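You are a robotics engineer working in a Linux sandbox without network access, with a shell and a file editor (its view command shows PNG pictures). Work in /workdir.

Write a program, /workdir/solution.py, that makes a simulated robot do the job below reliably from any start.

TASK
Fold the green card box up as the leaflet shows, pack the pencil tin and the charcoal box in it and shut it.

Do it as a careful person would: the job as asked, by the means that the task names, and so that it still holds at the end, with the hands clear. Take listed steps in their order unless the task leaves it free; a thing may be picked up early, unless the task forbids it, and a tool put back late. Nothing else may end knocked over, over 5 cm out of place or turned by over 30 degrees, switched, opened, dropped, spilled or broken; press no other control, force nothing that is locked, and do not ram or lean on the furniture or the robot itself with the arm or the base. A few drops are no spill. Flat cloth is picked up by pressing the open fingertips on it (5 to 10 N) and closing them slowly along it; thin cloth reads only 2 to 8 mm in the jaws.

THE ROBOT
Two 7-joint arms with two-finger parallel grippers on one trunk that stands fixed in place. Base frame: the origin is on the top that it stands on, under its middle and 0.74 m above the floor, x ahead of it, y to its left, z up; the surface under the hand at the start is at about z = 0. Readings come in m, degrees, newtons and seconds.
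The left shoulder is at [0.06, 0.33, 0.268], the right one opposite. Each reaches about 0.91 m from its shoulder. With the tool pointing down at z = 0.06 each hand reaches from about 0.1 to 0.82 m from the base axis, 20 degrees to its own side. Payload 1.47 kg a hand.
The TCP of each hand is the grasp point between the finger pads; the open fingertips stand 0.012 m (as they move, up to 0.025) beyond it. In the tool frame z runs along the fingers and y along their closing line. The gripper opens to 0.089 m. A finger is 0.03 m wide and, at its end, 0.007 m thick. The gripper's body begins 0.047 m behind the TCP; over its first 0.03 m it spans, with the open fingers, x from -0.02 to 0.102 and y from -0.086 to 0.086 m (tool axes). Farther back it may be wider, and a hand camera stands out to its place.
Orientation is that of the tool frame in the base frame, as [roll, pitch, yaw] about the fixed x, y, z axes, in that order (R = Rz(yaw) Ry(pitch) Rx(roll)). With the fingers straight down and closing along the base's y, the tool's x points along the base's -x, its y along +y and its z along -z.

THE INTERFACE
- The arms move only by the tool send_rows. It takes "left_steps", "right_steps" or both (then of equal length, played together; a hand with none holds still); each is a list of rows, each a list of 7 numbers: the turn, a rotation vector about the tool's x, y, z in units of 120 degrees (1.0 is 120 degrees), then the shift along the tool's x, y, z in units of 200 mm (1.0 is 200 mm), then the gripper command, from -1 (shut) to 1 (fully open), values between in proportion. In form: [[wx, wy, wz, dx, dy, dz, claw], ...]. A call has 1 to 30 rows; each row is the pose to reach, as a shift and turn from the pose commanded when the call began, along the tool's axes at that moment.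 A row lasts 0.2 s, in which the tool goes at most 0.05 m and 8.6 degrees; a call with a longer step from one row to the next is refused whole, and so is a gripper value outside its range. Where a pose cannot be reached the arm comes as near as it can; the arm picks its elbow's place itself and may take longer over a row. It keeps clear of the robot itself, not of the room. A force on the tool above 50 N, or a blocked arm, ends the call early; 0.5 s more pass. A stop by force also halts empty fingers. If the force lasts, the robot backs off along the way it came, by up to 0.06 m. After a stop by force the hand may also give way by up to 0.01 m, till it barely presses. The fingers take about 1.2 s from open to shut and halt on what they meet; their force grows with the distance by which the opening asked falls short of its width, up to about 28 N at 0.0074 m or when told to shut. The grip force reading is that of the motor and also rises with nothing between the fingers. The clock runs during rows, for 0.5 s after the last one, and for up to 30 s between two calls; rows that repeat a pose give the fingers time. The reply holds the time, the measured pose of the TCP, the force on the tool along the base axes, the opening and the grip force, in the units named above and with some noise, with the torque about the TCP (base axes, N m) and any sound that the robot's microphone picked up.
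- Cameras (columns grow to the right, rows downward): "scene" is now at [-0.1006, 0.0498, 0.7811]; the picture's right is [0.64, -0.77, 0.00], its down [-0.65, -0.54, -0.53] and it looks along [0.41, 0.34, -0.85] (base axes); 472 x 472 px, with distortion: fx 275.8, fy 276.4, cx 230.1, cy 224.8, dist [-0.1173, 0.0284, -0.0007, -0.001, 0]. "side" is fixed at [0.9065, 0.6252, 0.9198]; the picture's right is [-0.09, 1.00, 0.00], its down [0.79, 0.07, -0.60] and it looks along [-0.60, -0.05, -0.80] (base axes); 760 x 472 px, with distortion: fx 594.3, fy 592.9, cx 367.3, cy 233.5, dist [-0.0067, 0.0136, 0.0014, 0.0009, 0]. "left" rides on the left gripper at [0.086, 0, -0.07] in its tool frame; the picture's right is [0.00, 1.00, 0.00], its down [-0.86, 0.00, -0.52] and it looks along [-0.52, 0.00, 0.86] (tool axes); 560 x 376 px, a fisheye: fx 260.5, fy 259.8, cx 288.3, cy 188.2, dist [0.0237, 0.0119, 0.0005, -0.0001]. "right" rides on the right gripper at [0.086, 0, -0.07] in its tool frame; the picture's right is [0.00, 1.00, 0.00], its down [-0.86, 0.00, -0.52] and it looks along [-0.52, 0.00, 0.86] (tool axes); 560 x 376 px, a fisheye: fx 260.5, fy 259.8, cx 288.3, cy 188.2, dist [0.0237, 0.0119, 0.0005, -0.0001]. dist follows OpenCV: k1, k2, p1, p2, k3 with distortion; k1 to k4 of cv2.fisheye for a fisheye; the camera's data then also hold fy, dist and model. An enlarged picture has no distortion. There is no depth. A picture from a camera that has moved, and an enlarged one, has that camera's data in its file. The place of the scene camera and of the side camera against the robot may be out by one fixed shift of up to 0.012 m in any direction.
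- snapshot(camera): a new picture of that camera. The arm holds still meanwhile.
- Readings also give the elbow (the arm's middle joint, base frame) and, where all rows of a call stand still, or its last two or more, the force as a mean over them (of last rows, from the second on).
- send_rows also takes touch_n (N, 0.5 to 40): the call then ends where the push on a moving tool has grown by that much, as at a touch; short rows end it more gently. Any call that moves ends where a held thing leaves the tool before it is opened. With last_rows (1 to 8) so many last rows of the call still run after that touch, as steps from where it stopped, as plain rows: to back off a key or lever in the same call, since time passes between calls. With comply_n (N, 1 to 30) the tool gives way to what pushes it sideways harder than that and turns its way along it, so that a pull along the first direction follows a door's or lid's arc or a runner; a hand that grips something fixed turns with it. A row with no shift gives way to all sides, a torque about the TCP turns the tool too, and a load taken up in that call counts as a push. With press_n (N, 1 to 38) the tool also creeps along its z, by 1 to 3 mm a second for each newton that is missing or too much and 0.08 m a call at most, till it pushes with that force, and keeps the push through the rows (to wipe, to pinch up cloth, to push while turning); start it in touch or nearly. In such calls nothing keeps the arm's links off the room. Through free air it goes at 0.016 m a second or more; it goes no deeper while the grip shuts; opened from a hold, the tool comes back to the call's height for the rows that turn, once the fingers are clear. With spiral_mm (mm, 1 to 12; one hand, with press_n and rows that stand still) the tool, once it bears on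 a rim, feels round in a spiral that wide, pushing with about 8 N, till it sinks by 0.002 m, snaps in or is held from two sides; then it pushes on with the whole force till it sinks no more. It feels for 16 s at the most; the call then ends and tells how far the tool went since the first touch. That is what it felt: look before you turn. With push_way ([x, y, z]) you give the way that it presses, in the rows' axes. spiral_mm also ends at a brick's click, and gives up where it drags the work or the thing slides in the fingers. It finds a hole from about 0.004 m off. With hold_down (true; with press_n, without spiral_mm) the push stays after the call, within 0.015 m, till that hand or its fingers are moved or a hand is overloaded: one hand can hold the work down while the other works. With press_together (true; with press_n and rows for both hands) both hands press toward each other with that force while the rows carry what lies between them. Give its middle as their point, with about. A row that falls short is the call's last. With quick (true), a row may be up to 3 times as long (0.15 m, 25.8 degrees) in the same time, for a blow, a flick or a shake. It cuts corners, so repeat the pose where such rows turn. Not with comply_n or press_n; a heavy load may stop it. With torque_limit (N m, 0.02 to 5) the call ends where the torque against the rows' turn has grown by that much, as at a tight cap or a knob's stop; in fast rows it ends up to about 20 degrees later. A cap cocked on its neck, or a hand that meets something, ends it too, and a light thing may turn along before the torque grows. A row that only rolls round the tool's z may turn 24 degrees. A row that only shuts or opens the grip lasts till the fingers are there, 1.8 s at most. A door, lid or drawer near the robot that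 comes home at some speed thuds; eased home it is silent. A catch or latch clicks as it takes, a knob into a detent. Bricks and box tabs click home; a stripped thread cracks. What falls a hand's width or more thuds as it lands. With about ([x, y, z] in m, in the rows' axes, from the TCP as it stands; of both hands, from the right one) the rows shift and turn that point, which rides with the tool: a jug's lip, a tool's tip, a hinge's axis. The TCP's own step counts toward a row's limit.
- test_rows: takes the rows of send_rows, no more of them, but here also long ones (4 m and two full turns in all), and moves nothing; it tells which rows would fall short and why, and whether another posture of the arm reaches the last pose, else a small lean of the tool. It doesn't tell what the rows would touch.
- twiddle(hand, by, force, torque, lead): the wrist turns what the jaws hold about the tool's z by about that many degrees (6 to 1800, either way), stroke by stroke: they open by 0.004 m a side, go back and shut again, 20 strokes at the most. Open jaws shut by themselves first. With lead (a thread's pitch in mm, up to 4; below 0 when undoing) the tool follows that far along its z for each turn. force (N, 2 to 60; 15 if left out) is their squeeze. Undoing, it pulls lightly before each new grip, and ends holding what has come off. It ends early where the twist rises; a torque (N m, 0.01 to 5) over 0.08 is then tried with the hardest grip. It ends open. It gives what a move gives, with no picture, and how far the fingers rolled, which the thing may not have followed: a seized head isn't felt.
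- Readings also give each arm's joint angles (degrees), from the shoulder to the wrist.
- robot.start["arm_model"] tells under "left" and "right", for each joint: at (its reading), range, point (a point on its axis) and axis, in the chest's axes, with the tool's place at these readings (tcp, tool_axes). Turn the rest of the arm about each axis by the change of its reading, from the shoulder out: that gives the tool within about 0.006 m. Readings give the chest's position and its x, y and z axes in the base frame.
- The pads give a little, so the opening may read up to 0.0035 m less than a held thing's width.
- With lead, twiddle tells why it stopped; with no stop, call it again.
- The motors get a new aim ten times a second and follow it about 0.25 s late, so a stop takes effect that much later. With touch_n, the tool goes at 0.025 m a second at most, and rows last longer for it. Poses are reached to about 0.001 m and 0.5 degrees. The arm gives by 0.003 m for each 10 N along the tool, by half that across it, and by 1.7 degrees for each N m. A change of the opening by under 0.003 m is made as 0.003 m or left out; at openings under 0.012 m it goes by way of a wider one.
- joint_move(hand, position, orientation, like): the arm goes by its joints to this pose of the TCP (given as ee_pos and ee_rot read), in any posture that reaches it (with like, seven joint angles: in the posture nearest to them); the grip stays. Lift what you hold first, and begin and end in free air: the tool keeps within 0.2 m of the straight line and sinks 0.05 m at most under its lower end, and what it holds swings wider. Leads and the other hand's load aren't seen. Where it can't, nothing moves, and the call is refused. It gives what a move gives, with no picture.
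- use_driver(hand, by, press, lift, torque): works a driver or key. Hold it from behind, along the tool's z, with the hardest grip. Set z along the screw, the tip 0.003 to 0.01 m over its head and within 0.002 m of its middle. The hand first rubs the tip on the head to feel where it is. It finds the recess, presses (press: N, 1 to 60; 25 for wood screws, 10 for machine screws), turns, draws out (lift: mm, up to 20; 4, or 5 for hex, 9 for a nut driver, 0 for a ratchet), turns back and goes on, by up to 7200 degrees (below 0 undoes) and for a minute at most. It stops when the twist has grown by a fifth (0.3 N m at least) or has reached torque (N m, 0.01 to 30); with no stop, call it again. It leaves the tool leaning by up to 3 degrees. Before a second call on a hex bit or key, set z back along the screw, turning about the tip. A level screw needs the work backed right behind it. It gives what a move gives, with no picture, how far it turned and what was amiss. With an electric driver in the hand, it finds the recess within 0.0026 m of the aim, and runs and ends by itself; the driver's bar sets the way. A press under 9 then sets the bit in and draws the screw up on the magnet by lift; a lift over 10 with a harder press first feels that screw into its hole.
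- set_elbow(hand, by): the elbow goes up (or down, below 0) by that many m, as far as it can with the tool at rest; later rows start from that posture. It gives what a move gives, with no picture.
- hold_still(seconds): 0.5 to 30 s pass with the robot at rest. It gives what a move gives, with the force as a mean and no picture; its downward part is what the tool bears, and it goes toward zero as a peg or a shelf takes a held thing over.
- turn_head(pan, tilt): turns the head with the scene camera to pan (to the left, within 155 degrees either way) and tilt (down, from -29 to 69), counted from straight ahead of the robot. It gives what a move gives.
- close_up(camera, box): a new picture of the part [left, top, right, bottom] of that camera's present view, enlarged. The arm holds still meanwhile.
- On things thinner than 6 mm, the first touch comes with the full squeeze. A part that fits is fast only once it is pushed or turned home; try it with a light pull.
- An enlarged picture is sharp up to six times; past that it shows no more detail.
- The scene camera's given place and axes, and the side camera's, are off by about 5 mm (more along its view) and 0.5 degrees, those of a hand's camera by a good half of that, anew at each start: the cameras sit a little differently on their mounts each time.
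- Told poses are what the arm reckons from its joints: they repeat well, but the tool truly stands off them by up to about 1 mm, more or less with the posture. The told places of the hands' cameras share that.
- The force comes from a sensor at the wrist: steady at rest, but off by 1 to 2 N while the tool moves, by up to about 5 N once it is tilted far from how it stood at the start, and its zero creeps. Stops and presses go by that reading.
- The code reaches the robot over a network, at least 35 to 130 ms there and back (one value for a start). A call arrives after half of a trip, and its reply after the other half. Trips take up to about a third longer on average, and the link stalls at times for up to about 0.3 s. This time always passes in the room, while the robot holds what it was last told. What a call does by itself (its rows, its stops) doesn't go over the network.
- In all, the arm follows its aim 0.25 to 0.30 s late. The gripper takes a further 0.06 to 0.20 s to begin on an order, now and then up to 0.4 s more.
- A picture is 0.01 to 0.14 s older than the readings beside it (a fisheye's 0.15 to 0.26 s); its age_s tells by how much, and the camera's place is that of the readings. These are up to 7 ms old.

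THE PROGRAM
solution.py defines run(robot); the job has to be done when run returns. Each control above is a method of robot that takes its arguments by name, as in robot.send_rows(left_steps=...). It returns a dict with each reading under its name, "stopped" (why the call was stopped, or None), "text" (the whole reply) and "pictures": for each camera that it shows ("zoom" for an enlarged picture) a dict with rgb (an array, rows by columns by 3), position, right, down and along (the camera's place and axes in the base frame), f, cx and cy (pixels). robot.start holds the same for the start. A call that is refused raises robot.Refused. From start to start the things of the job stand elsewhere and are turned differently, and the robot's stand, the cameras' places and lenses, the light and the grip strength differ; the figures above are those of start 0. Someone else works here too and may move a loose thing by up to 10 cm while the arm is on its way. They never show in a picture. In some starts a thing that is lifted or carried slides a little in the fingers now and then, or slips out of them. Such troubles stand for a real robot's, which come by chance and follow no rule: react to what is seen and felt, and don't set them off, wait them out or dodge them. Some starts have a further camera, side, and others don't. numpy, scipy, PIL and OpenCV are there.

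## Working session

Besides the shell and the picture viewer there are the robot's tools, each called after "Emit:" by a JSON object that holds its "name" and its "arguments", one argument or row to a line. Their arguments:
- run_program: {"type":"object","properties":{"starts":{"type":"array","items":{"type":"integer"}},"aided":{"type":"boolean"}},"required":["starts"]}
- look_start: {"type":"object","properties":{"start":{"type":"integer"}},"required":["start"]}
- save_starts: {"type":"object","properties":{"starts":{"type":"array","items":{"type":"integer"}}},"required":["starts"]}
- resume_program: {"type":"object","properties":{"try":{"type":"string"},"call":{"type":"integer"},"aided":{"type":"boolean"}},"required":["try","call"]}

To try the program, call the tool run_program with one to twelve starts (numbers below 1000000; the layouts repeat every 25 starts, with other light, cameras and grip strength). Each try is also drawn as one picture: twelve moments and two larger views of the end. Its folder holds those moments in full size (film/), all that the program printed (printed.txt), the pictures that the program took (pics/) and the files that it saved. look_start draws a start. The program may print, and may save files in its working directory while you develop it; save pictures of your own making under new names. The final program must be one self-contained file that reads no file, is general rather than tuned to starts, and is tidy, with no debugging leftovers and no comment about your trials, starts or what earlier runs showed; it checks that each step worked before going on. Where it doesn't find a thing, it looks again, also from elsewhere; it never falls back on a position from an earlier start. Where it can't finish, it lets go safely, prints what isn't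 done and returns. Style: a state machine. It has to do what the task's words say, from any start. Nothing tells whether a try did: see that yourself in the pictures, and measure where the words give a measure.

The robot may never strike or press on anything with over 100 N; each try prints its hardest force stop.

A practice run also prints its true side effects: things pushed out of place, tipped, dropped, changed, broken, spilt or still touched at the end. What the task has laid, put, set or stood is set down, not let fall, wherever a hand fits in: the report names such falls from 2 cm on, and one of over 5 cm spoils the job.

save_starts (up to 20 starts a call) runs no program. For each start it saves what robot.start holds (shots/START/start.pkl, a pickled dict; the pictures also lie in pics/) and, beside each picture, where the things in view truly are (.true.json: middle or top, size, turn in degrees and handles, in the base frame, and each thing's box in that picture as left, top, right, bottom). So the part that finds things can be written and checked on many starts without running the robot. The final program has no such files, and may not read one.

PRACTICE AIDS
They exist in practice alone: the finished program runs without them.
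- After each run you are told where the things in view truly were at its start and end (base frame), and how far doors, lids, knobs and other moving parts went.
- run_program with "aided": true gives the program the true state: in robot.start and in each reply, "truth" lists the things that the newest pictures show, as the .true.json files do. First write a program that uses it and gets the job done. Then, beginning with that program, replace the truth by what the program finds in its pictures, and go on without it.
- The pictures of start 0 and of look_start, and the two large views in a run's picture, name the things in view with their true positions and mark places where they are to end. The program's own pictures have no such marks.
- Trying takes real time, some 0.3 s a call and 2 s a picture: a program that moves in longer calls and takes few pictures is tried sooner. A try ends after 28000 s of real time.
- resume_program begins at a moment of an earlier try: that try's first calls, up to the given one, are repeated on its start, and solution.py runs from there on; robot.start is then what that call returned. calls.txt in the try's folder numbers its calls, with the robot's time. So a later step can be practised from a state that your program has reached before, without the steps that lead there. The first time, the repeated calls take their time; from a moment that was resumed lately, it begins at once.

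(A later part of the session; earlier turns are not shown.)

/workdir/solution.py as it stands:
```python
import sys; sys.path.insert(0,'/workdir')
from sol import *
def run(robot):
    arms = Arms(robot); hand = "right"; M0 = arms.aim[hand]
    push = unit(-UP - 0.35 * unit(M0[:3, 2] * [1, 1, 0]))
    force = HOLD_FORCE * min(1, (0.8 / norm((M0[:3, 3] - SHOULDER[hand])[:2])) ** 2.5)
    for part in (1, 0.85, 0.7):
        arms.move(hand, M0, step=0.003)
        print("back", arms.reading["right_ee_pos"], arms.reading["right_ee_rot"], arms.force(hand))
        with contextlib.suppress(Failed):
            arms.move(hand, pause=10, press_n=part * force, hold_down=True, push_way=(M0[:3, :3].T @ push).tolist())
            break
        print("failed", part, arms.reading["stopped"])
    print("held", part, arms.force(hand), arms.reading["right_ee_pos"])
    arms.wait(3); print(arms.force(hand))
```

Emit:
{"name": "resume_program", "arguments": {
  "try": "092_start3024",
  "call": 281
}}

```text
start 3024: the program ran to its end; ended at 492 s after 5 calls; force stops 0; side effects: kit box is still touched; picture: runs/096_start3024/film.png
truly, at the start (base frame, m): green card box middle [0.373, 0.474, 0.002], turned 111.0 degrees; pencil tin middle [0.598, 0.605, 0.009], turned 126.0 degrees; green card box inside top [0.372, 0.473, 0.003], turned 111.0 degrees; charcoal box middle [0.089, 0.09, 0.009], turned 162.0 degrees; green card box leaflet middle [0.433, 0.169, 0.133], turned -142.0 degrees; green card box front wall middle [0.472, 0.512, 0.002], turned to -0.0 degrees (shut 90.0, open 0.0); green card box right side middle [0.333, 0.577, 0.002], turned to 0.0 degrees (shut 90.0, open 0.0); green card box wall top middle [0.498, 0.522, 0.002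], turned to -0.0 degrees (shut 90.0, open 0.0); green card box right front ear middle [0.433, 0.616, 0.002], turned to -0.0 degrees (shut 90.0, open 0.0); green card box inner wall middle [0.524, 0.532, 0.002], turned to 0.0 degrees (shut 90.0, open 0.0); green card box left side middle [0.413, 0.37, 0.002], turned to 0.0 degrees (shut 90.0, open 0.0); green card box back wall middle [0.274, 0.435, 0.002], turned to -0.0 degrees (shut 90.0, open 0.0); green card box left front ear middle [0.514, 0.409, 0.002], turned to -0.0 degrees (shut 90.0, open 0.0); green card box right back ear middle [0.234, 0.539, 0.002], turned to 0.0 degrees (shut 90.0, open 0.0); green card box left back ear middle [0.315, 0.332, 0.002], turned to 0.0 degrees (shut 90.0, open 0.0); green card box lid middle [0.18, 0.398, 0.002], turned to 0.0 degrees (shut 90.0, open 0.0)
truly, at the end (base frame, m): green card box middle [0.383, 0.497, 0.001], turned 137.0 degrees; pencil tin middle [0.731, 0.418, 0.009], turned 124.0 degrees; green card box inside top [0.381, 0.495, 0.003], turned 137.0 degrees; charcoal box middle [0.089, 0.09, 0.009], turned 162.0 degrees; green card box back wall middle [0.31, 0.419, 0.001], turned to 0.1 degrees (shut 90.0, open 0.0); green card box right back ear middle [0.287, 0.48, 0.025], turned to 91.7 degrees (shut 90.0, open 0.0); green card box left back ear middle [0.374, 0.399, 0.027], turned to 92.7 degrees (shut 90.0, open 0.0); green card box right side middle [0.32, 0.555, 0.026], turned to 91.9 degrees (shut 90.0, open 0.0); green card box left side middle [0.446, 0.437, 0.026], turned to 87.9 degrees (shut 90.0, open 0.0); green card box lid middle [0.241, 0.346, 0.002], turned to -0.1 degrees (shut 90.0, open 0.0); green card box right front ear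 middle [0.395, 0.592, 0.025], turned to 90.7 degrees (shut 90.0, open 0.0); green card box left front ear middle [0.478, 0.513, 0.027], turned to 92.1 degrees (shut 90.0, open 0.0); green card box right lid wing middle [0.165, 0.413, 0.002], turned to 0.2 degrees (shut 90.0, open 0.0); green card box left lid wing middle [0.312, 0.274, 0.002], turned to 0.2 degrees (shut 90.0, open 0.0); green card box front wall middle [0.456, 0.574, 0.002], turned to 0.1 degrees (shut 90.0, open 0.0); green card box wall top middle [0.475, 0.594, 0.002], turned to -0.0 degrees (shut 90.0, open 0.0)
truly, parts that move: green card box front wall turns from 90 (shut) to 0 (open) degrees: -0 at the start, -0 to 0.2 on the way, 0.1 at the end; green card box right side turns from 90 (shut) to 0 (open) degrees: 0 at the start, 0 to 91.9 on the way, 91.9 at the end; green card box wall top turns from 90 (shut) to 0 (open) degrees: -0 at the start, -0 to -0 on the way, -0 at the end; green card box right front ear turns from 90 (shut) to 0 (open) degrees: -0 at the start, -0 to 90.7 on the way, 90.7 at the end; green card box inner wall turns from 90 (shut) to 0 (open) degrees: 0 at the start, 0 to 0 on the way, 0 at the end; green card box left side turns from 90 (shut) to 0 (open) degrees: 0 at the start, 0 to 87.9 on the way, 87.9 at the end; green card box back wall turns from 90 (shut) to 0 (open) degrees: -0 at the start, -0 to 0.1 on the way, 0.1 at the end; green card box left front ear turns from 90 (shut) to 0 (open) degrees: -0 at the start, -0 to 92.1 on the way, 92.1 at the end
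back [0.3304, 0.4471, 0.0322] [-179.8, -47.1, 62.7] [-0.6 -1.1 -1.9]
failed 1 stopped in row 10 (right hand): the arm was blocked; the commanded pose is now the measured one
back [0.3314, 0.4468, 0.0306] [-179.4, -47.2, 62.4] [-0.9 -1.1 -2. ]
held 0.85 [ 2.3 -0.8 21. ] [0.3304, 0.4452, 0.029]
[ 2.3 -0.8 20.9]
```

```bash
cd /workdir; cp sol.py solution.py; cp sol.py cand_097.py; python -c "import ast;ast.parse(open('solution.py').read())"
```

```text
(no output)
```

Emit:
{"name": "run_program", "arguments": {
  "starts": [3024,4000,4002,4006,4007,4008,4010,4011,4014,4015,4019,4021]
}}

```text
start 3024: the program ran to its end; ended at 1393 s after 751 calls; force stops 0; side effects: none; picture: runs/097_start3024/film.png
truly, at the start (base frame, m): green card box middle [0.373, 0.474, 0.002], turned 111.0 degrees; pencil tin middle [0.598, 0.605, 0.009], turned 126.0 degrees; green card box inside top [0.372, 0.473, 0.003], turned 111.0 degrees; charcoal box middle [0.089, 0.09, 0.009], turned 162.0 degrees; green card box leaflet middle [0.433, 0.169, 0.133], turned -142.0 degrees; green card box front wall middle [0.472, 0.512, 0.002], turned to -0.0 degrees (shut 90.0, open 0.0); green card box right side middle [0.333, 0.577, 0.002], turned to 0.0 degrees (shut 90.0, open 0.0); green card box wall top middle [0.498, 0.522, 0.002], turned to -0.0 degrees (shut 90.0, open 0.0); green card box right front ear middle [0.433, 0.616, 0.002], turned to -0.0 degrees (shut 90.0, open 0.0); green card box inner wall middle [0.524, 0.532, 0.002], turned to 0.0 degrees (shut 90.0, open 0.0); green card box left side middle [0.413, 0.37, 0.002], turned to 0.0 degrees (shut 90.0, open 0.0); green card box back wall middle [0.274, 0.435, 0.002], turned to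 -0.0 degrees (shut 90.0, open 0.0); green card box left front ear middle [0.514, 0.409, 0.002], turned to -0.0 degrees (shut 90.0, open 0.0); green card box right back ear middle [0.234, 0.539, 0.002], turned to 0.0 degrees (shut 90.0, open 0.0); green card box left back ear middle [0.315, 0.332, 0.002], turned to 0.0 degrees (shut 90.0, open 0.0); green card box lid middle [0.18, 0.398, 0.002], turned to 0.0 degrees (shut 90.0, open 0.0)
truly, at the end (base frame, m): green card box middle [0.229, 0.428, 0.002], turned 14.0 degrees; pencil tin middle [0.237, 0.405, 0.012], turned 13.0 degrees; charcoal box middle [0.218, 0.466, 0.012], turned -167.0 degrees; green card box wall top middle [0.248, 0.352, 0.051], turned to 83.1 degrees (shut 90.0, open 0.0); green card box lid middle [0.228, 0.435, 0.047], turned to 94.8 degrees (shut 90.0, open 0.0); green card box front wall middle [0.249, 0.348, 0.026], turned to 89.5 degrees (shut 90.0, open 0.0); green card box inner wall middle [0.247, 0.355, 0.027], turned to 96.0 degrees (shut 90.0, open 0.0); green card box lid flap middle [0.246, 0.36, 0.024], turned to 85.0 degrees (shut 90.0, open 0.0); green card box left front ear middle [0.192, 0.338, 0.026], turned to 89.6 degrees (shut 90.0, open 0.0); green card box right front ear middle [0.303, 0.365, 0.025], turned to 89.6 degrees (shut 90.0, open 0.0); green card box back wall middle [0.21, 0.508, 0.026], turned to 87.7 degrees (shut 90.0, open 0.0); green card box left back ear middle [0.154, 0.489, 0.026], turned to 90.4 degrees (shut 90.0, open 0.0); green card box right back ear middle [0.268, 0.517, 0.025], turned to 90.7 degrees (shut 90.0, open 0.0); green card box left lid wing middle [0.149, 0.413, 0.028], turned to 92.1 degrees (shut 90.0, open 0.0); green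 card box right lid wing middle [0.307, 0.452, 0.028], turned to 91.8 degrees (shut 90.0, open 0.0); green card box left side middle [0.145, 0.407, 0.026], turned to 90.0 degrees (shut 90.0, open 0.0)
truly, parts that move: green card box front wall turns from 90 (shut) to 0 (open) degrees: -0 at the start, -0.1 to 90.6 on the way, 89.5 at the end; green card box right side turns from 90 (shut) to 0 (open) degrees: 0 at the start, 0 to 155.5 on the way, 91.3 at the end; green card box wall top turns from 90 (shut) to 0 (open) degrees: -0 at the start, -0 to 98 on the way, 83.1 at the end; green card box right front ear turns from 90 (shut) to 0 (open) degrees: -0 at the start, -61.2 to 158.3 on the way, 89.6 at the end; green card box inner wall turns from 90 (shut) to 0 (open) degrees: 0 at the start, 0 to 110.4 on the way, 96 at the end; green card box left side turns from 90 (shut) to 0 (open) degrees: 0 at the start, 0 to 151.7 on the way, 90 at the end; green card box back wall turns from 90 (shut) to 0 (open) degrees: -0 at the start, -0.6 to 90.6 on the way, 87.7 at the end; green card box left front ear turns from 90 (shut) to 0 (open) degrees: -0 at the start, -47.8 to 159.2 on the way, 89.6 at the end
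Trouble: the charcoal box has been moved.
The box is folded, packed and shut.

start 4000: the program ran to its end; ended at 1128 s after 624 calls; force stops 0; side effects: none; picture: runs/097_start4000/film.png
truly, at the start (base frame, m): green card box middle [0.383, 0.464, 0.002], turned 139.0 degrees; pencil tin middle [0.565, 0.709, 0.009], turned -103.0 degrees; green card box inside top [0.381, 0.463, 0.003], turned 139.0 degrees; charcoal box middle [0.085, 0.18, 0.009], turned 90.0 degrees; green card box left lid wing middle [0.319, 0.239, 0.002], turned to 0.0 degrees (shut 90.0, open 0.0); green card box leaflet middle [0.55, 0.288, 0.133], turned -133.0 degrees; green card box left back ear middle [0.396, 0.311, 0.002], turned to 0.0 degrees (shut 90.0, open 0.0); green card box lid flap middle [0.182, 0.236, 0.002], turned to 0.0 degrees (shut 90.0, open 0.0); green card box lid middle [0.246, 0.308, 0.002], turned to 0.0 degrees (shut 90.0, open 0.0); green card box right front ear middle [0.37, 0.618, 0.002], turned to -0.0 degrees (shut 90.0, open 0.0); green card box right side middle [0.299, 0.537, 0.002], turned to 0.0 degrees (shut 90.0, open 0.0); green card box back wall middle [0.312, 0.384, 0.002], turned to -0.0 degrees (shut 90.0, open 0.0); green card box right back ear middle [0.229, 0.458, 0.002], turned to 0.0 degrees (shut 90.0, open 0.0); green card box left side middle [0.466, 0.39, 0.002], turned to 0.0 degrees (shut 90.0, open 0.0); green card box front wall middle [0.453, 0.544, 0.002], turned to -0.0 degrees (shut 90.0, open 0.0); green card box right lid wing middle [0.168, 0.372, 0.002], turned to 0.0 degrees (shut 90.0, open 0.0)
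truly, at the end (base frame, m): green card box middle [0.342, 0.501, 0.002], turned 155.0 degrees; pencil tin middle [0.352, 0.524, 0.012], turned -25.0 degrees; green card box inside top [0.341, 0.5, 0.003], turned 155.0 degrees; charcoal box middle [0.327, 0.466, 0.012], turned 154.0 degrees; green card box wall top middle [0.375, 0.573, 0.051], turned to 83.4 degrees (shut 90.0, open 0.0); green card box lid middle [0.339, 0.495, 0.047], turned to 94.2 degrees (shut 90.0, open 0.0); green card box front wall middle [0.376, 0.576, 0.026], turned to 89.4 degrees (shut 90.0, open 0.0); green card box inner wall middle [0.373, 0.569, 0.027], turned to 95.7 degrees (shut 90.0, open 0.0); green card box lid flap middle [0.371, 0.565, 0.024], turned to 85.6 degrees (shut 90.0, open 0.0); green card box left front ear middle [0.427, 0.548, 0.026], turned to 89.6 degrees (shut 90.0, open 0.0); green card box right front ear middle [0.322, 0.597, 0.026], turned to 89.6 degrees (shut 90.0, open 0.0); green card box back wall middle [0.307, 0.427, 0.026], turned to 88.1 degrees (shut 90.0, open 0.0); green card box left back ear middle [0.362, 0.405, 0.026], turned to 89.5 degrees (shut 90.0, open 0.0); green card box right back ear middle [0.255, 0.456, 0.026], turned to 90.9 degrees (shut 90.0, open 0.0); green card box left lid wing middle [0.414, 0.463, 0.028], turned to 91.7 degrees (shut 90.0, open 0.0); green card box right lid wing middle [0.265, 0.532, 0.028], turned to 90.2 degrees (shut 90.0, open 0.0)
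truly, parts that move: green card box left lid wing turns from 90 (shut) to 0 (open) degrees: 0 at the start, 0 to 154.4 on the way, 91.7 at the end; green card box left back ear turns from 90 (shut) to 0 (open) degrees: 0 at the start, -37.6 to 156.3 on the way, 89.5 at the end; green card box lid flap turns from 90 (shut) to 0 (open) degrees: 0 at the start, 0 to 115.5 on the way, 85.6 at the end; green card box lid turns from 90 (shut) to 0 (open) degrees: 0 at the start, -0.8 to 94.2 on the way, 94.2 at the end; green card box right front ear turns from 90 (shut) to 0 (open) degrees: -0 at the start, -33.1 to 156.7 on the way, 89.6 at the end; green card box right side turns from 90 (shut) to 0 (open) degrees: 0 at the start, 0 to 147.9 on the way, 89.3 at the end; green card box back wall turns from 90 (shut) to 0 (open) degrees: -0 at the start, -1.9 to 90.6 on the way, 88.1 at the end; green card box right back ear turns from 90 (shut) to 0 (open) degrees: 0 at the start, -33 to 157.4 on the way, 90.9 at the end
The box is folded, packed and shut.

start 4002: the program ran to its end; ended at 1092 s after 635 calls; force stops 0; side effects: none; picture: runs/097_start4002/film.png
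truly, at the start (base frame, m): green card box middle [0.345, 0.404, 0.002], turned 107.0 degrees; pencil tin middle [0.608, 0.625, 0.009], turned -2.0 degrees; green card box inside top [0.343, 0.404, 0.003], turned 107.0 degrees; charcoal box middle [0.135, 0.136, 0.009], turned -134.0 degrees; green card box right side middle [0.312, 0.51, 0.002], turned to 0.0 degrees (shut 90.0, open 0.0); green card box back wall middle [0.244, 0.373, 0.002], turned to -0.0 degrees (shut 90.0, open 0.0); green card box right back ear middle [0.211, 0.479, 0.002], turned to 0.0 degrees (shut 90.0, open 0.0); green card box front wall middle [0.446, 0.436, 0.002], turned to -0.0 degrees (shut 90.0, open 0.0); green card box leaflet middle [0.568, 0.146, 0.133], turned -118.0 degrees; green card box right front ear middle [0.414, 0.543, 0.002], turned to -0.0 degrees (shut 90.0, open 0.0); green card box left side middle [0.378, 0.298, 0.002], turned to 0.0 degrees (shut 90.0, open 0.0); green card box wall top middle [0.473, 0.445, 0.002], turned to -0.0 degrees (shut 90.0, open 0.0); green card box left back ear middle [0.277, 0.267, 0.002], turned to 0.0 degrees (shut 90.0, open 0.0); green card box inner wall middle [0.499, 0.453, 0.002], turned to -0.0 degrees (shut 90.0, open 0.0); green card box lid middle [0.147, 0.342, 0.002], turned to 0.0 degrees (shut 90.0, open 0.0); green card box left front ear middle [0.481, 0.331, 0.002], turned to -0.0 degrees (shut 90.0, open 0.0)
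truly, at the end (base frame, m): green card box middle [0.367, 0.482, 0.002], turned 178.0 degrees; pencil tin middle [0.363, 0.506, 0.012], turned -2.0 degrees; green card box inside top [0.366, 0.48, 0.003], turned 178.0 degrees; charcoal box middle [0.367, 0.441, 0.012], turned 178.0 degrees; green card box wall top middle [0.37, 0.56, 0.051], turned to 82.5 degrees (shut 90.0, open 0.0); green card box lid middle [0.366, 0.475, 0.047], turned to 94.6 degrees (shut 90.0, open 0.0); green card box front wall middle [0.37, 0.564, 0.026], turned to 89.5 degrees (shut 90.0, open 0.0); green card box inner wall middle [0.37, 0.556, 0.027], turned to 96.6 degrees (shut 90.0, open 0.0); green card box right front ear middle [0.312, 0.563, 0.026], turned to 89.6 degrees (shut 90.0, open 0.0); green card box left front ear middle [0.427, 0.558, 0.026], turned to 89.6 degrees (shut 90.0, open 0.0); green card box back wall middle [0.363, 0.399, 0.026], turned to 87.9 degrees (shut 90.0, open 0.0); green card box right back ear middle [0.304, 0.407, 0.026], turned to 90.7 degrees (shut 90.0, open 0.0); green card box left back ear middle [0.422, 0.402, 0.026], turned to 91.5 degrees (shut 90.0, open 0.0); green card box right lid wing middle [0.286, 0.481, 0.028], turned to 93.3 degrees (shut 90.0, open 0.0); green card box right side middle [0.28, 0.486, 0.026], turned to 89.6 degrees (shut 90.0, open 0.0); green card box left lid wing middle [0.447, 0.474, 0.028], turned to 92.6 degrees (shut 90.0, open 0.0)
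truly, parts that move: green card box right side turns from 90 (shut) to 0 (open) degrees: 0 at the start, 0 to 147.5 on the way, 89.6 at the end; green card box back wall turns from 90 (shut) to 0 (open) degrees: -0 at the start, -1.9 to 90.6 on the way, 87.9 at the end; green card box right back ear turns from 90 (shut) to 0 (open) degrees: 0 at the start, -31.2 to 157.6 on the way, 90.7 at the end; green card box front wall turns from 90 (shut) to 0 (open) degrees: -0 at the start, -0.1 to 90.6 on the way, 89.5 at the end; green card box right front ear turns from 90 (shut) to 0 (open) degrees: -0 at the start, -31.3 to 157.5 on the way, 89.6 at the end; green card box left side turns from 90 (shut) to 0 (open) degrees: 0 at the start, 0 to 151.6 on the way, 90 at the end; green card box wall top turns from 90 (shut) to 0 (open) degrees: -0 at the start, -0 to 97.6 on the way, 82.5 at the end; green card box left back ear turns from 90 (shut) to 0 (open) degrees: 0 at the start, -47.3 to 157.8 on the way, 91.5 at the end
Trouble: the right arm finds no clear way.
The box is folded, packed and shut.

start 4006: the program ran to its end; ended at 891 s after 527 calls; force stops 0; side effects: none; picture: runs/097_start4006/film.png
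truly, at the start (base frame, m): green card box middle [0.297, 0.447, 0.002], turned 127.0 degrees; pencil tin middle [0.553, 0.568, 0.009], turned -126.0 degrees; green card box inside top [0.295, 0.446, 0.003], turned 127.0 degrees; charcoal box middle [0.081, 0.094, 0.009], turned -56.0 degrees; green card box leaflet middle [0.447, 0.12, 0.133], turned -143.0 degrees; green card box right side middle [0.23, 0.535, 0.002], turned to 0.0 degrees (shut 90.0, open 0.0); green card box right back ear middle [0.145, 0.471, 0.002], turned to 0.0 degrees (shut 90.0, open 0.0); green card box right front ear middle [0.315, 0.6, 0.002], turned to -0.0 degrees (shut 90.0, open 0.0); green card box right lid wing middle [0.068, 0.4, 0.002], turned to 0.0 degrees (shut 90.0, open 0.0)
truly, at the end (base frame, m): green card box middle [0.4, 0.478, 0.002], turned 150.0 degrees; pencil tin middle [0.826, 0.325, 0.009], turned -126.0 degrees; green card box inside top [0.399, 0.476, 0.003], turned 150.0 degrees; charcoal box middle [0.081, 0.094, 0.009], turned -56.0 degrees; green card box left side middle [0.475, 0.434, 0.026], turned to 89.2 degrees (shut 90.0, open 0.0); green card box left front ear middle [0.489, 0.517, 0.026], turned to 89.6 degrees (shut 90.0, open 0.0); green card box leaflet middle [0.464, 0.137, 0.133], turned -144.0 degrees; green card box left lid wing middle [0.396, 0.308, 0.111], turned to 92.4 degrees (shut 90.0, open 0.0); green card box left back ear middle [0.413, 0.381, 0.026], turned to 91.7 degrees (shut 90.0, open 0.0); green card box wall top middle [0.439, 0.546, 0.051], turned to 82.4 degrees (shut 90.0, open 0.0); green card box inner wall middle [0.437, 0.542, 0.027], turned to 96.7 degrees (shut 90.0, open 0.0); green card box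 front wall middle [0.44, 0.549, 0.026], turned to 89.5 degrees (shut 90.0, open 0.0); green card box back wall middle [0.35, 0.391, 0.019], turned to 43.5 degrees (shut 90.0, open 0.0); green card box lid middle [0.319, 0.337, 0.097], turned to 10.3 degrees (shut 90.0, open 0.0); green card box right front ear middle [0.389, 0.574, 0.026], turned to 89.6 degrees (shut 90.0, open 0.0); green card box lid flap middle [0.301, 0.304, 0.177], turned to 59.0 degrees (shut 90.0, open 0.0)
truly, parts that move: green card box right side turns from 90 (shut) to 0 (open) degrees: 0 at the start, 0 to 146.7 on the way, 89.2 at the end; green card box right back ear turns from 90 (shut) to 0 (open) degrees: 0 at the start, -27.9 to 158.9 on the way, 92.2 at the end; green card box right front ear turns from 90 (shut) to 0 (open) degrees: -0 at the start, -27.9 to 155.1 on the way, 89.6 at the end; green card box right lid wing turns from 90 (shut) to 0 (open) degrees: 0 at the start, 0 to 152.5 on the way, 90.2 at the end; green card box front wall turns from 90 (shut) to 0 (open) degrees: -0 at the start, -0 to 90.6 on the way, 89.5 at the end; green card box wall top turns from 90 (shut) to 0 (open) degrees: -0 at the start, -0 to 98 on the way, 82.4 at the end; green card box inner wall turns from 90 (shut) to 0 (open) degrees: 0 at the start, 0 to 109.8 on the way, 96.7 at the end; green card box back wall turns from 90 (shut) to 0 (open) degrees: -0 at the start, -1.9 to 90.6 on the way, 43.5 at the end
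Trouble: the fingers don't hold the pencil tin.
Trouble: found no way to move the pencil tin.
Trouble: found no way to move the pencil tin.
Trouble: found no way to move the pencil tin.
Trouble: found no way to move the pencil tin.
Trouble: found no way to move the pencil tin.
Not done: pencil tin, charcoal box, lid.

start 4007: the program ran to its end; ended at 1297 s after 748 calls; force stops 0; side effects: none; picture: runs/097_start4007/film.png
truly, at the start (base frame, m): green card box middle [0.32, 0.384, 0.002], turned 133.0 degrees; pencil tin middle [0.557, 0.573, 0.009], turned -114.0 degrees; green card box inside top [0.319, 0.383, 0.003], turned 133.0 degrees; charcoal box middle [0.012, 0.135, 0.009], turned 160.0 degrees; green card box front wall middle [0.397, 0.457, 0.002], turned to -0.0 degrees (shut 90.0, open 0.0); green card box leaflet middle [0.562, 0.217, 0.133], turned -140.0 degrees; green card box wall top middle [0.418, 0.476, 0.002], turned to -0.0 degrees (shut 90.0, open 0.0); green card box inner wall middle [0.438, 0.495, 0.002], turned to 0.0 degrees (shut 90.0, open 0.0); green card box left front ear middle [0.474, 0.377, 0.002], turned to -0.0 degrees (shut 90.0, open 0.0); green card box left side middle [0.396, 0.303, 0.002], turned to 0.0 degrees (shut 90.0, open 0.0); green card box right front ear middle [0.322, 0.539, 0.002], turned to -0.0 degrees (shut 90.0, open 0.0); green card box right side middle [0.244, 0.465, 0.002], turned to 0.0 degrees (shut 90.0, open 0.0); green card box left lid wing middle [0.236, 0.167, 0.002], turned to 0.0 degrees (shut 90.0, open 0.0); green card box left back ear middle [0.319, 0.231, 0.002], turned to 0.0 degrees (shut 90.0, open 0.0); green card box back wall middle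 [0.242, 0.311, 0.002], turned to -0.0 degrees (shut 90.0, open 0.0); green card box right back ear middle [0.167, 0.393, 0.002], turned to 0.0 degrees (shut 90.0, open 0.0)
truly, at the end (base frame, m): green card box middle [0.425, 0.465, 0.002], turned 145.0 degrees; pencil tin middle [0.439, 0.485, 0.012], turned -35.0 degrees; green card box inside top [0.424, 0.463, 0.003], turned 145.0 degrees; charcoal box middle [0.405, 0.431, 0.012], turned 145.0 degrees; green card box wall top middle [0.47, 0.529, 0.051], turned to 82.5 degrees (shut 90.0, open 0.0); green card box lid middle [0.422, 0.459, 0.047], turned to 94.2 degrees (shut 90.0, open 0.0); green card box front wall middle [0.472, 0.532, 0.026], turned to 89.5 degrees (shut 90.0, open 0.0); green card box inner wall middle [0.468, 0.526, 0.027], turned to 96.6 degrees (shut 90.0, open 0.0); green card box lid flap middle [0.466, 0.523, 0.024], turned to 85.7 degrees (shut 90.0, open 0.0); green card box left front ear middle [0.517, 0.496, 0.026], turned to 89.6 degrees (shut 90.0, open 0.0); green card box right front ear middle [0.423, 0.562, 0.026], turned to 89.6 degrees (shut 90.0, open 0.0); green card box back wall middle [0.379, 0.397, 0.026], turned to 88.3 degrees (shut 90.0, open 0.0); green card box left back ear middle [0.429, 0.367, 0.026], turned to 89.5 degrees (shut 90.0, open 0.0); green card box right back ear middle [0.332, 0.434, 0.026], turned to 90.1 degrees (shut 90.0, open 0.0); green card box left lid wing middle [0.49, 0.415, 0.028], turned to 93.3 degrees (shut 90.0, open 0.0); green card box right lid wing middle [0.356, 0.508, 0.028], turned to 90.1 degrees (shut 90.0, open 0.0)
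truly, parts that move: green card box front wall turns from 90 (shut) to 0 (open) degrees: -0 at the start, -0.1 to 90.6 on the way, 89.5 at the end; green card box wall top turns from 90 (shut) to 0 (open) degrees: -0 at the start, -0 to 97 on the way, 82.5 at the end; green card box inner wall turns from 90 (shut) to 0 (open) degrees: 0 at the start, 0 to 108.8 on the way, 96.6 at the end; green card box left front ear turns from 90 (shut) to 0 (open) degrees: -0 at the start, -42.9 to 157.6 on the way, 89.6 at the end; green card box left side turns from 90 (shut) to 0 (open) degrees: 0 at the start, 0 to 150.4 on the way, 89.6 at the end; green card box right front ear turns from 90 (shut) to 0 (open) degrees: -0 at the start, -42.8 to 158 on the way, 89.6 at the end; green card box right side turns from 90 (shut) to 0 (open) degrees: 0 at the start, 0 to 150.3 on the way, 89.6 at the end; green card box left lid wing turns from 90 (shut) to 0 (open) degrees: 0 at the start, 0 to 157.1 on the way, 93.3 at the end
Trouble: the left arm was stopped: stopped in row 6 (left hand): the held thing left the tool; the commanded pose is now the measured one.
Trouble: the left arm was stopped: stopped in row 6 (left hand): the held thing left the tool; the commanded pose is now the measured one.
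The box is folded, packed and shut.

start 4008: the program ran to its end; ended at 1066 s after 618 calls; force stops 0; side effects: none; picture: runs/097_start4008/film.png
truly, at the start (base frame, m): green card box middle [0.249, 0.457, 0.002], turned 113.0 degrees; pencil tin middle [0.496, 0.642, 0.009], turned 113.0 degrees; green card box inside top [0.248, 0.456, 0.003], turned 113.0 degrees; charcoal box middle [0.016, 0.183, 0.009], turned -19.0 degrees; green card box leaflet middle [0.467, 0.089, 0.133], turned -123.0 degrees; green card box right back ear middle [0.109, 0.517, 0.002], turned to 0.0 degrees (shut 90.0, open 0.0); green card box right side middle [0.206, 0.559, 0.002], turned to -0.0 degrees (shut 90.0, open 0.0); green card box left side middle [0.293, 0.355, 0.002], turned to -0.0 degrees (shut 90.0, open 0.0); green card box left back ear middle [0.196, 0.313, 0.002], turned to 0.0 degrees (shut 90.0, open 0.0); green card box left front ear middle [0.392, 0.397, 0.002], turned to -0.0 degrees (shut 90.0, open 0.0); green card box right lid wing middle [0.016, 0.467, 0.002], turned to 0.0 degrees (shut 90.0, open 0.0); green card box right front ear middle [0.305, 0.601, 0.002], turned to -0.0 degrees (shut 90.0, open 0.0); green card box left lid wing middle [0.095, 0.282, 0.002], turned to 0.0 degrees (shut 90.0, open 0.0)
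truly, at the end (base frame, m): green card box middle [0.456, 0.472, 0.002], turned 144.0 degrees; pencil tin middle [0.472, 0.49, 0.012], turned 144.0 degrees; green card box inside top [0.455, 0.471, 0.003], turned 144.0 degrees; charcoal box middle [0.433, 0.438, 0.012], turned -37.0 degrees; green card box wall top middle [0.502, 0.536, 0.051], turned to 83.2 degrees (shut 90.0, open 0.0); green card box lid middle [0.452, 0.467, 0.047], turned to 94.2 degrees (shut 90.0, open 0.0); green card box front wall middle [0.504, 0.538, 0.026], turned to 89.5 degrees (shut 90.0, open 0.0); green card box inner wall middle [0.5, 0.533, 0.027], turned to 95.9 degrees (shut 90.0, open 0.0); green card box lid flap middle [0.497, 0.529, 0.024], turned to 85.7 degrees (shut 90.0, open 0.0); green card box left front ear middle [0.549, 0.502, 0.026], turned to 89.6 degrees (shut 90.0, open 0.0); green card box right front ear middle [0.456, 0.57, 0.026], turned to 89.6 degrees (shut 90.0, open 0.0); green card box back wall middle [0.407, 0.406, 0.026], turned to 88.1 degrees (shut 90.0, open 0.0); green card box left back ear middle [0.458, 0.374, 0.026], turned to 90.0 degrees (shut 90.0, open 0.0); green card box right back ear middle [0.362, 0.444, 0.026], turned to 90.3 degrees (shut 90.0, open 0.0); green card box left lid wing middle [0.519, 0.421, 0.028], turned to 91.2 degrees (shut 90.0, open 0.0); green card box right lid wing middle [0.388, 0.517, 0.028], turned to 92.4 degrees (shut 90.0, open 0.0)
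truly, parts that move: green card box right back ear turns from 90 (shut) to 0 (open) degrees: 0 at the start, -29.4 to 158.4 on the way, 90.3 at the end; green card box right side turns from 90 (shut) to 0 (open) degrees: -0 at the start, -0 to 147.1 on the way, 89 at the end; green card box left side turns from 90 (shut) to 0 (open) degrees: -0 at the start, -0 to 147.8 on the way, 89 at the end; green card box left back ear turns from 90 (shut) to 0 (open) degrees: 0 at the start, -32 to 157.5 on the way, 90 at the end; green card box left front ear turns from 90 (shut) to 0 (open) degrees: -0 at the start, -32.1 to 156.7 on the way, 89.6 at the end; green card box right lid wing turns from 90 (shut) to 0 (open) degrees: 0 at the start, 0 to 155.5 on the way, 92.4 at the end; green card box right front ear turns from 90 (shut) to 0 (open) degrees: -0 at the start, -29.5 to 157.6 on the way, 89.6 at the end; green card box left lid wing turns from 90 (shut) to 0 (open) degrees: 0 at the start, 0 to 153.8 on the way, 91.2 at the end
Trouble: the left arm was stopped: stopped in row 3 (left hand): the held thing left the tool; the commanded pose is now the measured one.
The box is folded, packed and shut.

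start 4010: the program ran to its end; ended at 1279 s after 703 calls; force stops 0; side effects: none; picture: runs/097_start4010/film.png
truly, at the start (base frame, m): green card box middle [0.368, 0.472, 0.002], turned 168.0 degrees; pencil tin middle [0.614, 0.692, 0.009], turned -17.0 degrees; green card box inside top [0.368, 0.47, 0.003], turned 168.0 degrees; charcoal box middle [0.121, 0.204, 0.009], turned -1.0 degrees; green card box front wall middle [0.391, 0.575, 0.002], turned to -0.0 degrees (shut 90.0, open 0.0); green card box wall top middle [0.397, 0.603, 0.002], turned to -0.0 degrees (shut 90.0, open 0.0); green card box right side middle [0.259, 0.495, 0.002], turned to 0.0 degrees (shut 90.0, open 0.0); green card box right front ear middle [0.282, 0.6, 0.002], turned to -0.0 degrees (shut 90.0, open 0.0); green card box inner wall middle [0.402, 0.629, 0.002], turned to 0.0 degrees (shut 90.0, open 0.0); green card box left side middle [0.477, 0.448, 0.002], turned to 0.0 degrees (shut 90.0, open 0.0); green card box left front ear middle [0.499, 0.553, 0.002], turned to -0.0 degrees (shut 90.0, open 0.0); green card box back wall middle [0.345, 0.368, 0.002], turned to -0.0 degrees (shut 90.0, open 0.0); green card box right back ear middle [0.237, 0.392, 0.002], turned to 0.0 degrees (shut 90.0, open 0.0); green card box left back ear middle [0.454, 0.345, 0.002], turned to 0.0 degrees (shut 90.0, open 0.0); green card box lid flap middle [0.303, 0.175, 0.002], turned to 0.0 degrees (shut 90.0, open 0.0); green card box lid middle [0.324, 0.269, 0.002], turned to 0.0 degrees (shut 90.0, open 0.0)
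truly, at the end (base frame, m): green card box middle [0.47, 0.437, 0.002], turned 156.0 degrees; pencil tin middle [0.475, 0.459, 0.012], turned -23.0 degrees; green card box inside top [0.469, 0.435, 0.003], turned 156.0 degrees; charcoal box middle [0.452, 0.4, 0.012], turned -23.0 degrees; green card box wall top middle [0.502, 0.509, 0.051], turned to 82.0 degrees (shut 90.0, open 0.0); green card box front wall middle [0.503, 0.512, 0.026], turned to 89.5 degrees (shut 90.0, open 0.0); green card box lid middle [0.467, 0.43, 0.047], turned to 94.5 degrees (shut 90.0, open 0.0); green card box inner wall middle [0.5, 0.505, 0.027], turned to 97.1 degrees (shut 90.0, open 0.0); green card box lid flap middle [0.498, 0.501, 0.024], turned to 85.3 degrees (shut 90.0, open 0.0); green card box left front ear middle [0.553, 0.486, 0.025], turned to 89.6 degrees (shut 90.0, open 0.0); green card box right front ear middle [0.449, 0.531, 0.026], turned to 89.6 degrees (shut 90.0, open 0.0); green card box back wall middle [0.437, 0.361, 0.026], turned to 88.0 degrees (shut 90.0, open 0.0); green card box right back ear middle [0.385, 0.389, 0.026], turned to 90.0 degrees (shut 90.0, open 0.0); green card box left back ear middle [0.492, 0.342, 0.025], turned to 90.2 degrees (shut 90.0, open 0.0); green card box right lid wing middle [0.394, 0.465, 0.028], turned to 91.5 degrees (shut 90.0, open 0.0); green card box left lid wing middle [0.543, 0.4, 0.028], turned to 91.2 degrees (shut 90.0, open 0.0)
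truly, parts that move: green card box front wall turns from 90 (shut) to 0 (open) degrees: -0 at the start, -0.1 to 90.6 on the way, 89.5 at the end; green card box wall top turns from 90 (shut) to 0 (open) degrees: -0 at the start, -0 to 97.7 on the way, 82 at the end; green card box right side turns from 90 (shut) to 0 (open) degrees: 0 at the start, 0 to 147.6 on the way, 88.9 at the end; green card box right front ear turns from 90 (shut) to 0 (open) degrees: -0 at the start, -31.7 to 157.8 on the way, 89.6 at the end; green card box inner wall turns from 90 (shut) to 0 (open) degrees: 0 at the start, 0 to 109.7 on the way, 97.1 at the end; green card box left side turns from 90 (shut) to 0 (open) degrees: 0 at the start, 0 to 155.9 on the way, 91.3 at the end; green card box left front ear turns from 90 (shut) to 0 (open) degrees: -0 at the start, -62 to 158.7 on the way, 89.6 at the end; green card box back wall turns from 90 (shut) to 0 (open) degrees: -0 at the start, -1.9 to 90.6 on the way, 88 at the end
Trouble: the right arm finds no clear way.
Trouble: the right arm falls short.
Trouble: the right arm finds no clear way.
Trouble: the charcoal box has been moved.
Trouble: the fingers don't hold the charcoal box.
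The box is folded, packed and shut.

start 4011: the program ran to its end; ended at 1006 s after 574 calls; force stops 0; side effects: none; picture: runs/097_start4011/film.png
truly, at the start (base frame, m): green card box middle [0.315, 0.425, 0.002], turned 108.0 degrees; pencil tin middle [0.578, 0.695, 0.009], turned -28.0 degrees; green card box inside top [0.314, 0.424, 0.003], turned 108.0 degrees; charcoal box middle [0.13, 0.132, 0.009], turned 160.0 degrees; green card box right back ear middle [0.18, 0.497, 0.002], turned to 0.0 degrees (shut 90.0, open 0.0); green card box right lid wing middle [0.084, 0.454, 0.002], turned to 0.0 degrees (shut 90.0, open 0.0); green card box right side middle [0.28, 0.53, 0.002], turned to 0.0 degrees (shut 90.0, open 0.0); green card box leaflet middle [0.614, 0.291, 0.133], turned -138.0 degrees; green card box left side middle [0.35, 0.319, 0.002], turned to 0.0 degrees (shut 90.0, open 0.0); green card box left back ear middle [0.25, 0.286, 0.002], turned to 0.0 degrees (shut 90.0, open 0.0); green card box left front ear middle [0.452, 0.353, 0.002], turned to -0.0 degrees (shut 90.0, open 0.0)
truly, at the end (base frame, m): green card box middle [0.415, 0.47, 0.002], turned 143.0 degrees; pencil tin middle [0.432, 0.488, 0.012], turned -38.0 degrees; green card box inside top [0.414, 0.469, 0.003], turned 143.0 degrees; charcoal box middle [0.391, 0.439, 0.012], turned 143.0 degrees; green card box wall top middle [0.462, 0.533, 0.051], turned to 81.8 degrees (shut 90.0, open 0.0); green card box lid middle [0.412, 0.466, 0.047], turned to 93.1 degrees (shut 90.0, open 0.0); green card box front wall middle [0.464, 0.536, 0.026], turned to 89.5 degrees (shut 90.0, open 0.0); green card box inner wall middle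 [0.46, 0.53, 0.027], turned to 97.3 degrees (shut 90.0, open 0.0); green card box lid flap middle [0.458, 0.527, 0.024], turned to 87.0 degrees (shut 90.0, open 0.0); green card box left front ear middle [0.508, 0.498, 0.026], turned to 89.6 degrees (shut 90.0, open 0.0); green card box right front ear middle [0.416, 0.568, 0.026], turned to 89.6 degrees (shut 90.0, open 0.0); green card box back wall middle [0.366, 0.405, 0.026], turned to 89.4 degrees (shut 90.0, open 0.0); green card box left back ear middle [0.416, 0.374, 0.026], turned to 93.8 degrees (shut 90.0, open 0.0); green card box right back ear middle [0.321, 0.443, 0.026], turned to 89.5 degrees (shut 90.0, open 0.0); green card box left lid wing middle [0.478, 0.419, 0.028], turned to 91.2 degrees (shut 90.0, open 0.0); green card box left side middle [0.484, 0.418, 0.026], turned to 89.7 degrees (shut 90.0, open 0.0)
truly, parts that move: green card box right back ear turns from 90 (shut) to 0 (open) degrees: 0 at the start, -27.9 to 156.2 on the way, 89.5 at the end; green card box right lid wing turns from 90 (shut) to 0 (open) degrees: 0 at the start, 0 to 152.8 on the way, 90.8 at the end; green card box right side turns from 90 (shut) to 0 (open) degrees: 0 at the start, 0 to 146.7 on the way, 89.5 at the end; green card box left side turns from 90 (shut) to 0 (open) degrees: 0 at the start, 0 to 144.2 on the way, 89.7 at the end; green card box left back ear turns from 90 (shut) to 0 (open) degrees: 0 at the start, -22.4 to 160.3 on the way, 93.8 at the end; green card box left front ear turns from 90 (shut) to 0 (open) degrees: -0 at the start, -22.4 to 154.7 on the way, 89.6 at the end; green card box right front ear turns from 90 (shut) to 0 (open) degrees: -0 at the start, -27.9 to 154.8 on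 the way, 89.6 at the end; green card box back wall turns from 90 (shut) to 0 (open) degrees: -0 at the start, -1.9 to 90.6 on the way, 89.4 at the end
The box is folded, packed and shut.

start 4014: the program ran to its end; ended at 1712 s after 997 calls; force stops 0; side effects: none; picture: runs/097_start4014/film.png
truly, at the start (base frame, m): green card box middle [0.261, 0.435, 0.002], turned 122.0 degrees; pencil tin middle [0.49, 0.646, 0.009], turned -146.0 degrees; green card box inside top [0.259, 0.434, 0.003], turned 122.0 degrees; charcoal box middle [0.09, 0.142, 0.009], turned 155.0 degrees; green card box leaflet middle [0.399, 0.173, 0.133], turned -139.0 degrees; green card box right side middle [0.203, 0.53, 0.002], turned to 0.0 degrees (shut 90.0, open 0.0); green card box left side middle [0.319, 0.341, 0.002], turned to 0.0 degrees (shut 90.0, open 0.0); green card box left back ear middle [0.229, 0.285, 0.002], turned to 0.0 degrees (shut 90.0, open 0.0); green card box right back ear middle [0.113, 0.474, 0.002], turned to 0.0 degrees (shut 90.0, open 0.0); green card box right front ear middle [0.294, 0.586, 0.002], turned to -0.0 degrees (shut 90.0, open 0.0); green card box left front ear middle [0.411, 0.397, 0.002], turned to -0.0 degrees (shut 90.0, open 0.0)
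truly, at the end (base frame, m): green card box middle [0.222, 0.44, 0.002], turned 15.0 degrees; pencil tin middle [0.224, 0.418, 0.012], turned -166.0 degrees; green card box inside top [0.221, 0.441, 0.003], turned 15.0 degrees; charcoal box middle [0.206, 0.479, 0.012], turned -166.0 degrees; green card box wall top middle [0.242, 0.364, 0.051], turned to 82.9 degrees (shut 90.0, open 0.0); green card box lid middle [0.22, 0.445, 0.047], turned to 93.2 degrees (shut 90.0, open 0.0); green card box front wall middle [0.242, 0.361, 0.026], turned to 89.5 degrees (shut 90.0, open 0.0); green card box inner wall middle [0.241, 0.367, 0.027], turned to 96.2 degrees (shut 90.0, open 0.0); green card box lid flap middle [0.24, 0.371, 0.024], turned to 86.8 degrees (shut 90.0, open 0.0); green card box left front ear middle [0.186, 0.349, 0.026], turned to 89.6 degrees (shut 90.0, open 0.0); green card box right front ear middle [0.297, 0.378, 0.026], turned to 89.6 degrees (shut 90.0, open 0.0); green card box back wall middle [0.201, 0.519, 0.026], turned to 89.2 degrees (shut 90.0, open 0.0); green card box right back ear middle [0.259, 0.531, 0.026], turned to 89.5 degrees (shut 90.0, open 0.0); green card box left back ear middle [0.145, 0.501, 0.026], turned to 89.7 degrees (shut 90.0, open 0.0); green card box right lid wing middle [0.3, 0.464, 0.028], turned to 90.6 degrees (shut 90.0, open 0.0); green card box left lid wing middle [0.142, 0.422, 0.028], turned to 92.0 degrees (shut 90.0, open 0.0)
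truly, parts that move: green card box right side turns from 90 (shut) to 0 (open) degrees: 0 at the start, 0 to 146.7 on the way, 89.5 at the end; green card box left side turns from 90 (shut) to 0 (open) degrees: 0 at the start, 0 to 144.6 on the way, 88.9 at the end; green card box left back ear turns from 90 (shut) to 0 (open) degrees: 0 at the start, -23.6 to 158.1 on the way, 89.7 at the end; green card box right back ear turns from 90 (shut) to 0 (open) degrees: 0 at the start, -27.9 to 157.2 on the way, 89.5 at the end; green card box right front ear turns from 90 (shut) to 0 (open) degrees: -0 at the start, -27.9 to 157.7 on the way, 89.6 at the end; green card box left front ear turns from 90 (shut) to 0 (open) degrees: -0 at the start, -23.6 to 154.2 on the way, 89.6 at the end; green card box front wall turns from 90 (shut) to 0 (open) degrees: -0 at the start, -0 to 90.6 on the way, 89.5 at the end; green card box wall top turns from 90 (shut) to 0 (open) degrees: -0 at the start, -0 to 98 on the way, 82.9 at the end
Trouble: the fingers don't hold the charcoal box.
Trouble: the right arm finds no clear way.
Trouble: the right arm finds no clear way.
Trouble: the right arm finds no clear way.
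The box is folded, packed and shut.

start 4015: the program did not end by itself; ended at 963 s after 556 calls; force stops 0; side effects: none; picture: runs/097_start4015/film.png
truly, at the start (base frame, m): green card box middle [0.27, 0.418, 0.002], turned 163.0 degrees; pencil tin middle [0.513, 0.617, 0.009], turned -93.0 degrees; green card box inside top [0.27, 0.416, 0.003], turned 163.0 degrees; charcoal box middle [-0.001, 0.129, 0.009], turned -111.0 degrees; green card box leaflet middle [0.457, 0.069, 0.133], turned -144.0 degrees; green card box left lid wing middle [0.305, 0.187, 0.002], turned to 0.0 degrees (shut 90.0, open 0.0); green card box lid flap middle [0.181, 0.128, 0.002], turned to 0.0 degrees (shut 90.0, open 0.0); green card box left back ear middle [0.345, 0.284, 0.002], turned to 0.0 degrees (shut 90.0, open 0.0); green card box right front ear middle [0.196, 0.553, 0.002], turned to -0.0 degrees (shut 90.0, open 0.0); green card box lid middle [0.209, 0.22, 0.002], turned to 0.0 degrees (shut 90.0, open 0.0); green card box back wall middle [0.239, 0.316, 0.002], turned to -0.0 degrees (shut 90.0, open 0.0); green card box inner wall middle [0.318, 0.572, 0.002], turned to 0.0 degrees (shut 90.0, open 0.0); green card box right side middle [0.164, 0.451, 0.002], turned to 0.0 degrees (shut 90.0, open 0.0); green card box wall top middle [0.31, 0.546, 0.002], turned to -0.0 degrees (shut 90.0, open 0.0); green card box front wall middle [0.302, 0.52, 0.002], turned to -0.0 degrees (shut 90.0, open 0.0); green card box right lid wing middle [0.112, 0.247, 0.002], turned to 0.0 degrees (shut 90.0, open 0.0)
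truly, at the end (base frame, m): green card box middle [0.342, 0.511, 0.002], turned 170.0 degrees; pencil tin middle [0.349, 0.535, 0.012], turned -11.0 degrees; green card box inside top [0.341, 0.509, 0.003], turned 170.0 degrees; charcoal box middle [-0.001, 0.129, 0.009], turned -111.0 degrees; green card box lid flap middle [0.304, 0.295, 0.165], turned to 55.0 degrees (shut 90.0, open 0.0); green card box wall top middle [0.355, 0.588, 0.051], turned to 82.0 degrees (shut 90.0, open 0.0); green card box inner wall middle [0.354, 0.584, 0.027], turned to 97.1 degrees (shut 90.0, open 0.0); green card box front wall middle [0.356, 0.591, 0.026], turned to 89.5 degrees (shut 90.0, open 0.0); green card box lid middle [0.312, 0.343, 0.09], turned to 3.7 degrees (shut 90.0, open 0.0); green card box left front ear middle [0.412, 0.578, 0.027], turned to 89.6 degrees (shut 90.0, open 0.0); green card box right front ear middle [0.298, 0.598, 0.026], turned to 89.6 degrees (shut 90.0, open 0.0); green card box left side middle [0.427, 0.496, 0.026], turned to 88.9 degrees (shut 90.0, open 0.0); green card box right side middle [0.256, 0.526, 0.026], turned to 89.4 degrees (shut 90.0, open 0.0); green card box right lid wing middle [0.234, 0.368, 0.106], turned to 93.0 degrees (shut 90.0, open 0.0); green card box left back ear middle [0.387, 0.424, 0.027], turned to 92.1 degrees (shut 90.0, open 0.0); green card box left lid wing middle [0.394, 0.34, 0.106], turned to 92.4 degrees (shut 90.0, open 0.0)
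truly, parts that move: green card box left lid wing turns from 90 (shut) to 0 (open) degrees: 0 at the start, 0 to 155.7 on the way, 92.4 at the end; green card box lid flap turns from 90 (shut) to 0 (open) degrees: 0 at the start, 0 to 105 on the way, 55 at the end; green card box left back ear turns from 90 (shut) to 0 (open) degrees: 0 at the start, -28.6 to 158.4 on the way, 92.1 at the end; green card box right front ear turns from 90 (shut) to 0 (open) degrees: -0 at the start, -39.1 to 156.1 on the way, 89.6 at the end; green card box lid turns from 90 (shut) to 0 (open) degrees: 0 at the start, -0.8 to 12 on the way, 3.7 at the end; green card box back wall turns from 90 (shut) to 0 (open) degrees: -0 at the start, -1.9 to 90.6 on the way, 42.7 at the end; green card box inner wall turns from 90 (shut) to 0 (open) degrees: 0 at the start, 0 to 109.8 on the way, 97.1 at the end; green card box right side turns from 90 (shut) to 0 (open) degrees: 0 at the start, 0 to 149.4 on the way, 89.4 at the end

start 4019: the program ran to its end; ended at 1204 s after 674 calls; force stops 0; side effects: none; picture: runs/097_start4019/film.png
truly, at the start (base frame, m): green card box middle [0.321, 0.373, 0.002], turned 150.0 degrees; pencil tin middle [0.555, 0.575, 0.009], turned 26.0 degrees; green card box inside top [0.32, 0.372, 0.003], turned 150.0 degrees; charcoal box middle [0.034, 0.102, 0.009], turned -26.0 degrees; green card box left lid wing middle [0.303, 0.141, 0.002], turned to 0.0 degrees (shut 90.0, open 0.0); green card box right side middle [0.224, 0.429, 0.002], turned to 0.0 degrees (shut 90.0, open 0.0); green card box right front ear middle [0.278, 0.522, 0.002], turned to -0.0 degrees (shut 90.0, open 0.0); green card box front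 wall middle [0.374, 0.466, 0.002], turned to -0.0 degrees (shut 90.0, open 0.0); green card box wall top middle [0.388, 0.49, 0.002], turned to -0.0 degrees (shut 90.0, open 0.0); green card box leaflet middle [0.58, 0.198, 0.133], turned -154.0 degrees; green card box inner wall middle [0.401, 0.514, 0.002], turned to 0.0 degrees (shut 90.0, open 0.0); green card box left back ear middle [0.364, 0.226, 0.002], turned to 0.0 degrees (shut 90.0, open 0.0); green card box right back ear middle [0.172, 0.337, 0.002], turned to 0.0 degrees (shut 90.0, open 0.0); green card box back wall middle [0.268, 0.281, 0.002], turned to -0.0 degrees (shut 90.0, open 0.0); green card box left side middle [0.417, 0.318, 0.002], turned to 0.0 degrees (shut 90.0, open 0.0); green card box left front ear middle [0.471, 0.411, 0.002], turned to -0.0 degrees (shut 90.0, open 0.0)
truly, at the end (base frame, m): green card box middle [0.392, 0.491, 0.002], turned 147.0 degrees; pencil tin middle [0.408, 0.509, 0.012], turned 147.0 degrees; green card box inside top [0.391, 0.489, 0.003], turned 147.0 degrees; charcoal box middle [0.372, 0.457, 0.012], turned -33.0 degrees; green card box wall top middle [0.435, 0.557, 0.051], turned to 81.4 degrees (shut 90.0, open 0.0); green card box lid middle [0.389, 0.485, 0.047], turned to 93.7 degrees (shut 90.0, open 0.0); green card box front wall middle [0.437, 0.559, 0.026], turned to 89.5 degrees (shut 90.0, open 0.0); green card box inner wall middle [0.433, 0.553, 0.027], turned to 97.7 degrees (shut 90.0, open 0.0); green card box lid flap middle [0.43, 0.55, 0.024], turned to 86.3 degrees (shut 90.0, open 0.0); green card box left front ear middle [0.483, 0.525, 0.026], turned to 89.6 degrees (shut 90.0, open 0.0); green card box right front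 ear middle [0.386, 0.588, 0.026], turned to 89.6 degrees (shut 90.0, open 0.0); green card box back wall middle [0.348, 0.421, 0.026], turned to 88.7 degrees (shut 90.0, open 0.0); green card box left back ear middle [0.4, 0.393, 0.026], turned to 91.3 degrees (shut 90.0, open 0.0); green card box right back ear middle [0.3, 0.457, 0.026], turned to 89.5 degrees (shut 90.0, open 0.0); green card box left lid wing middle [0.459, 0.444, 0.028], turned to 92.6 degrees (shut 90.0, open 0.0); green card box right lid wing middle [0.322, 0.532, 0.028], turned to 91.3 degrees (shut 90.0, open 0.0)
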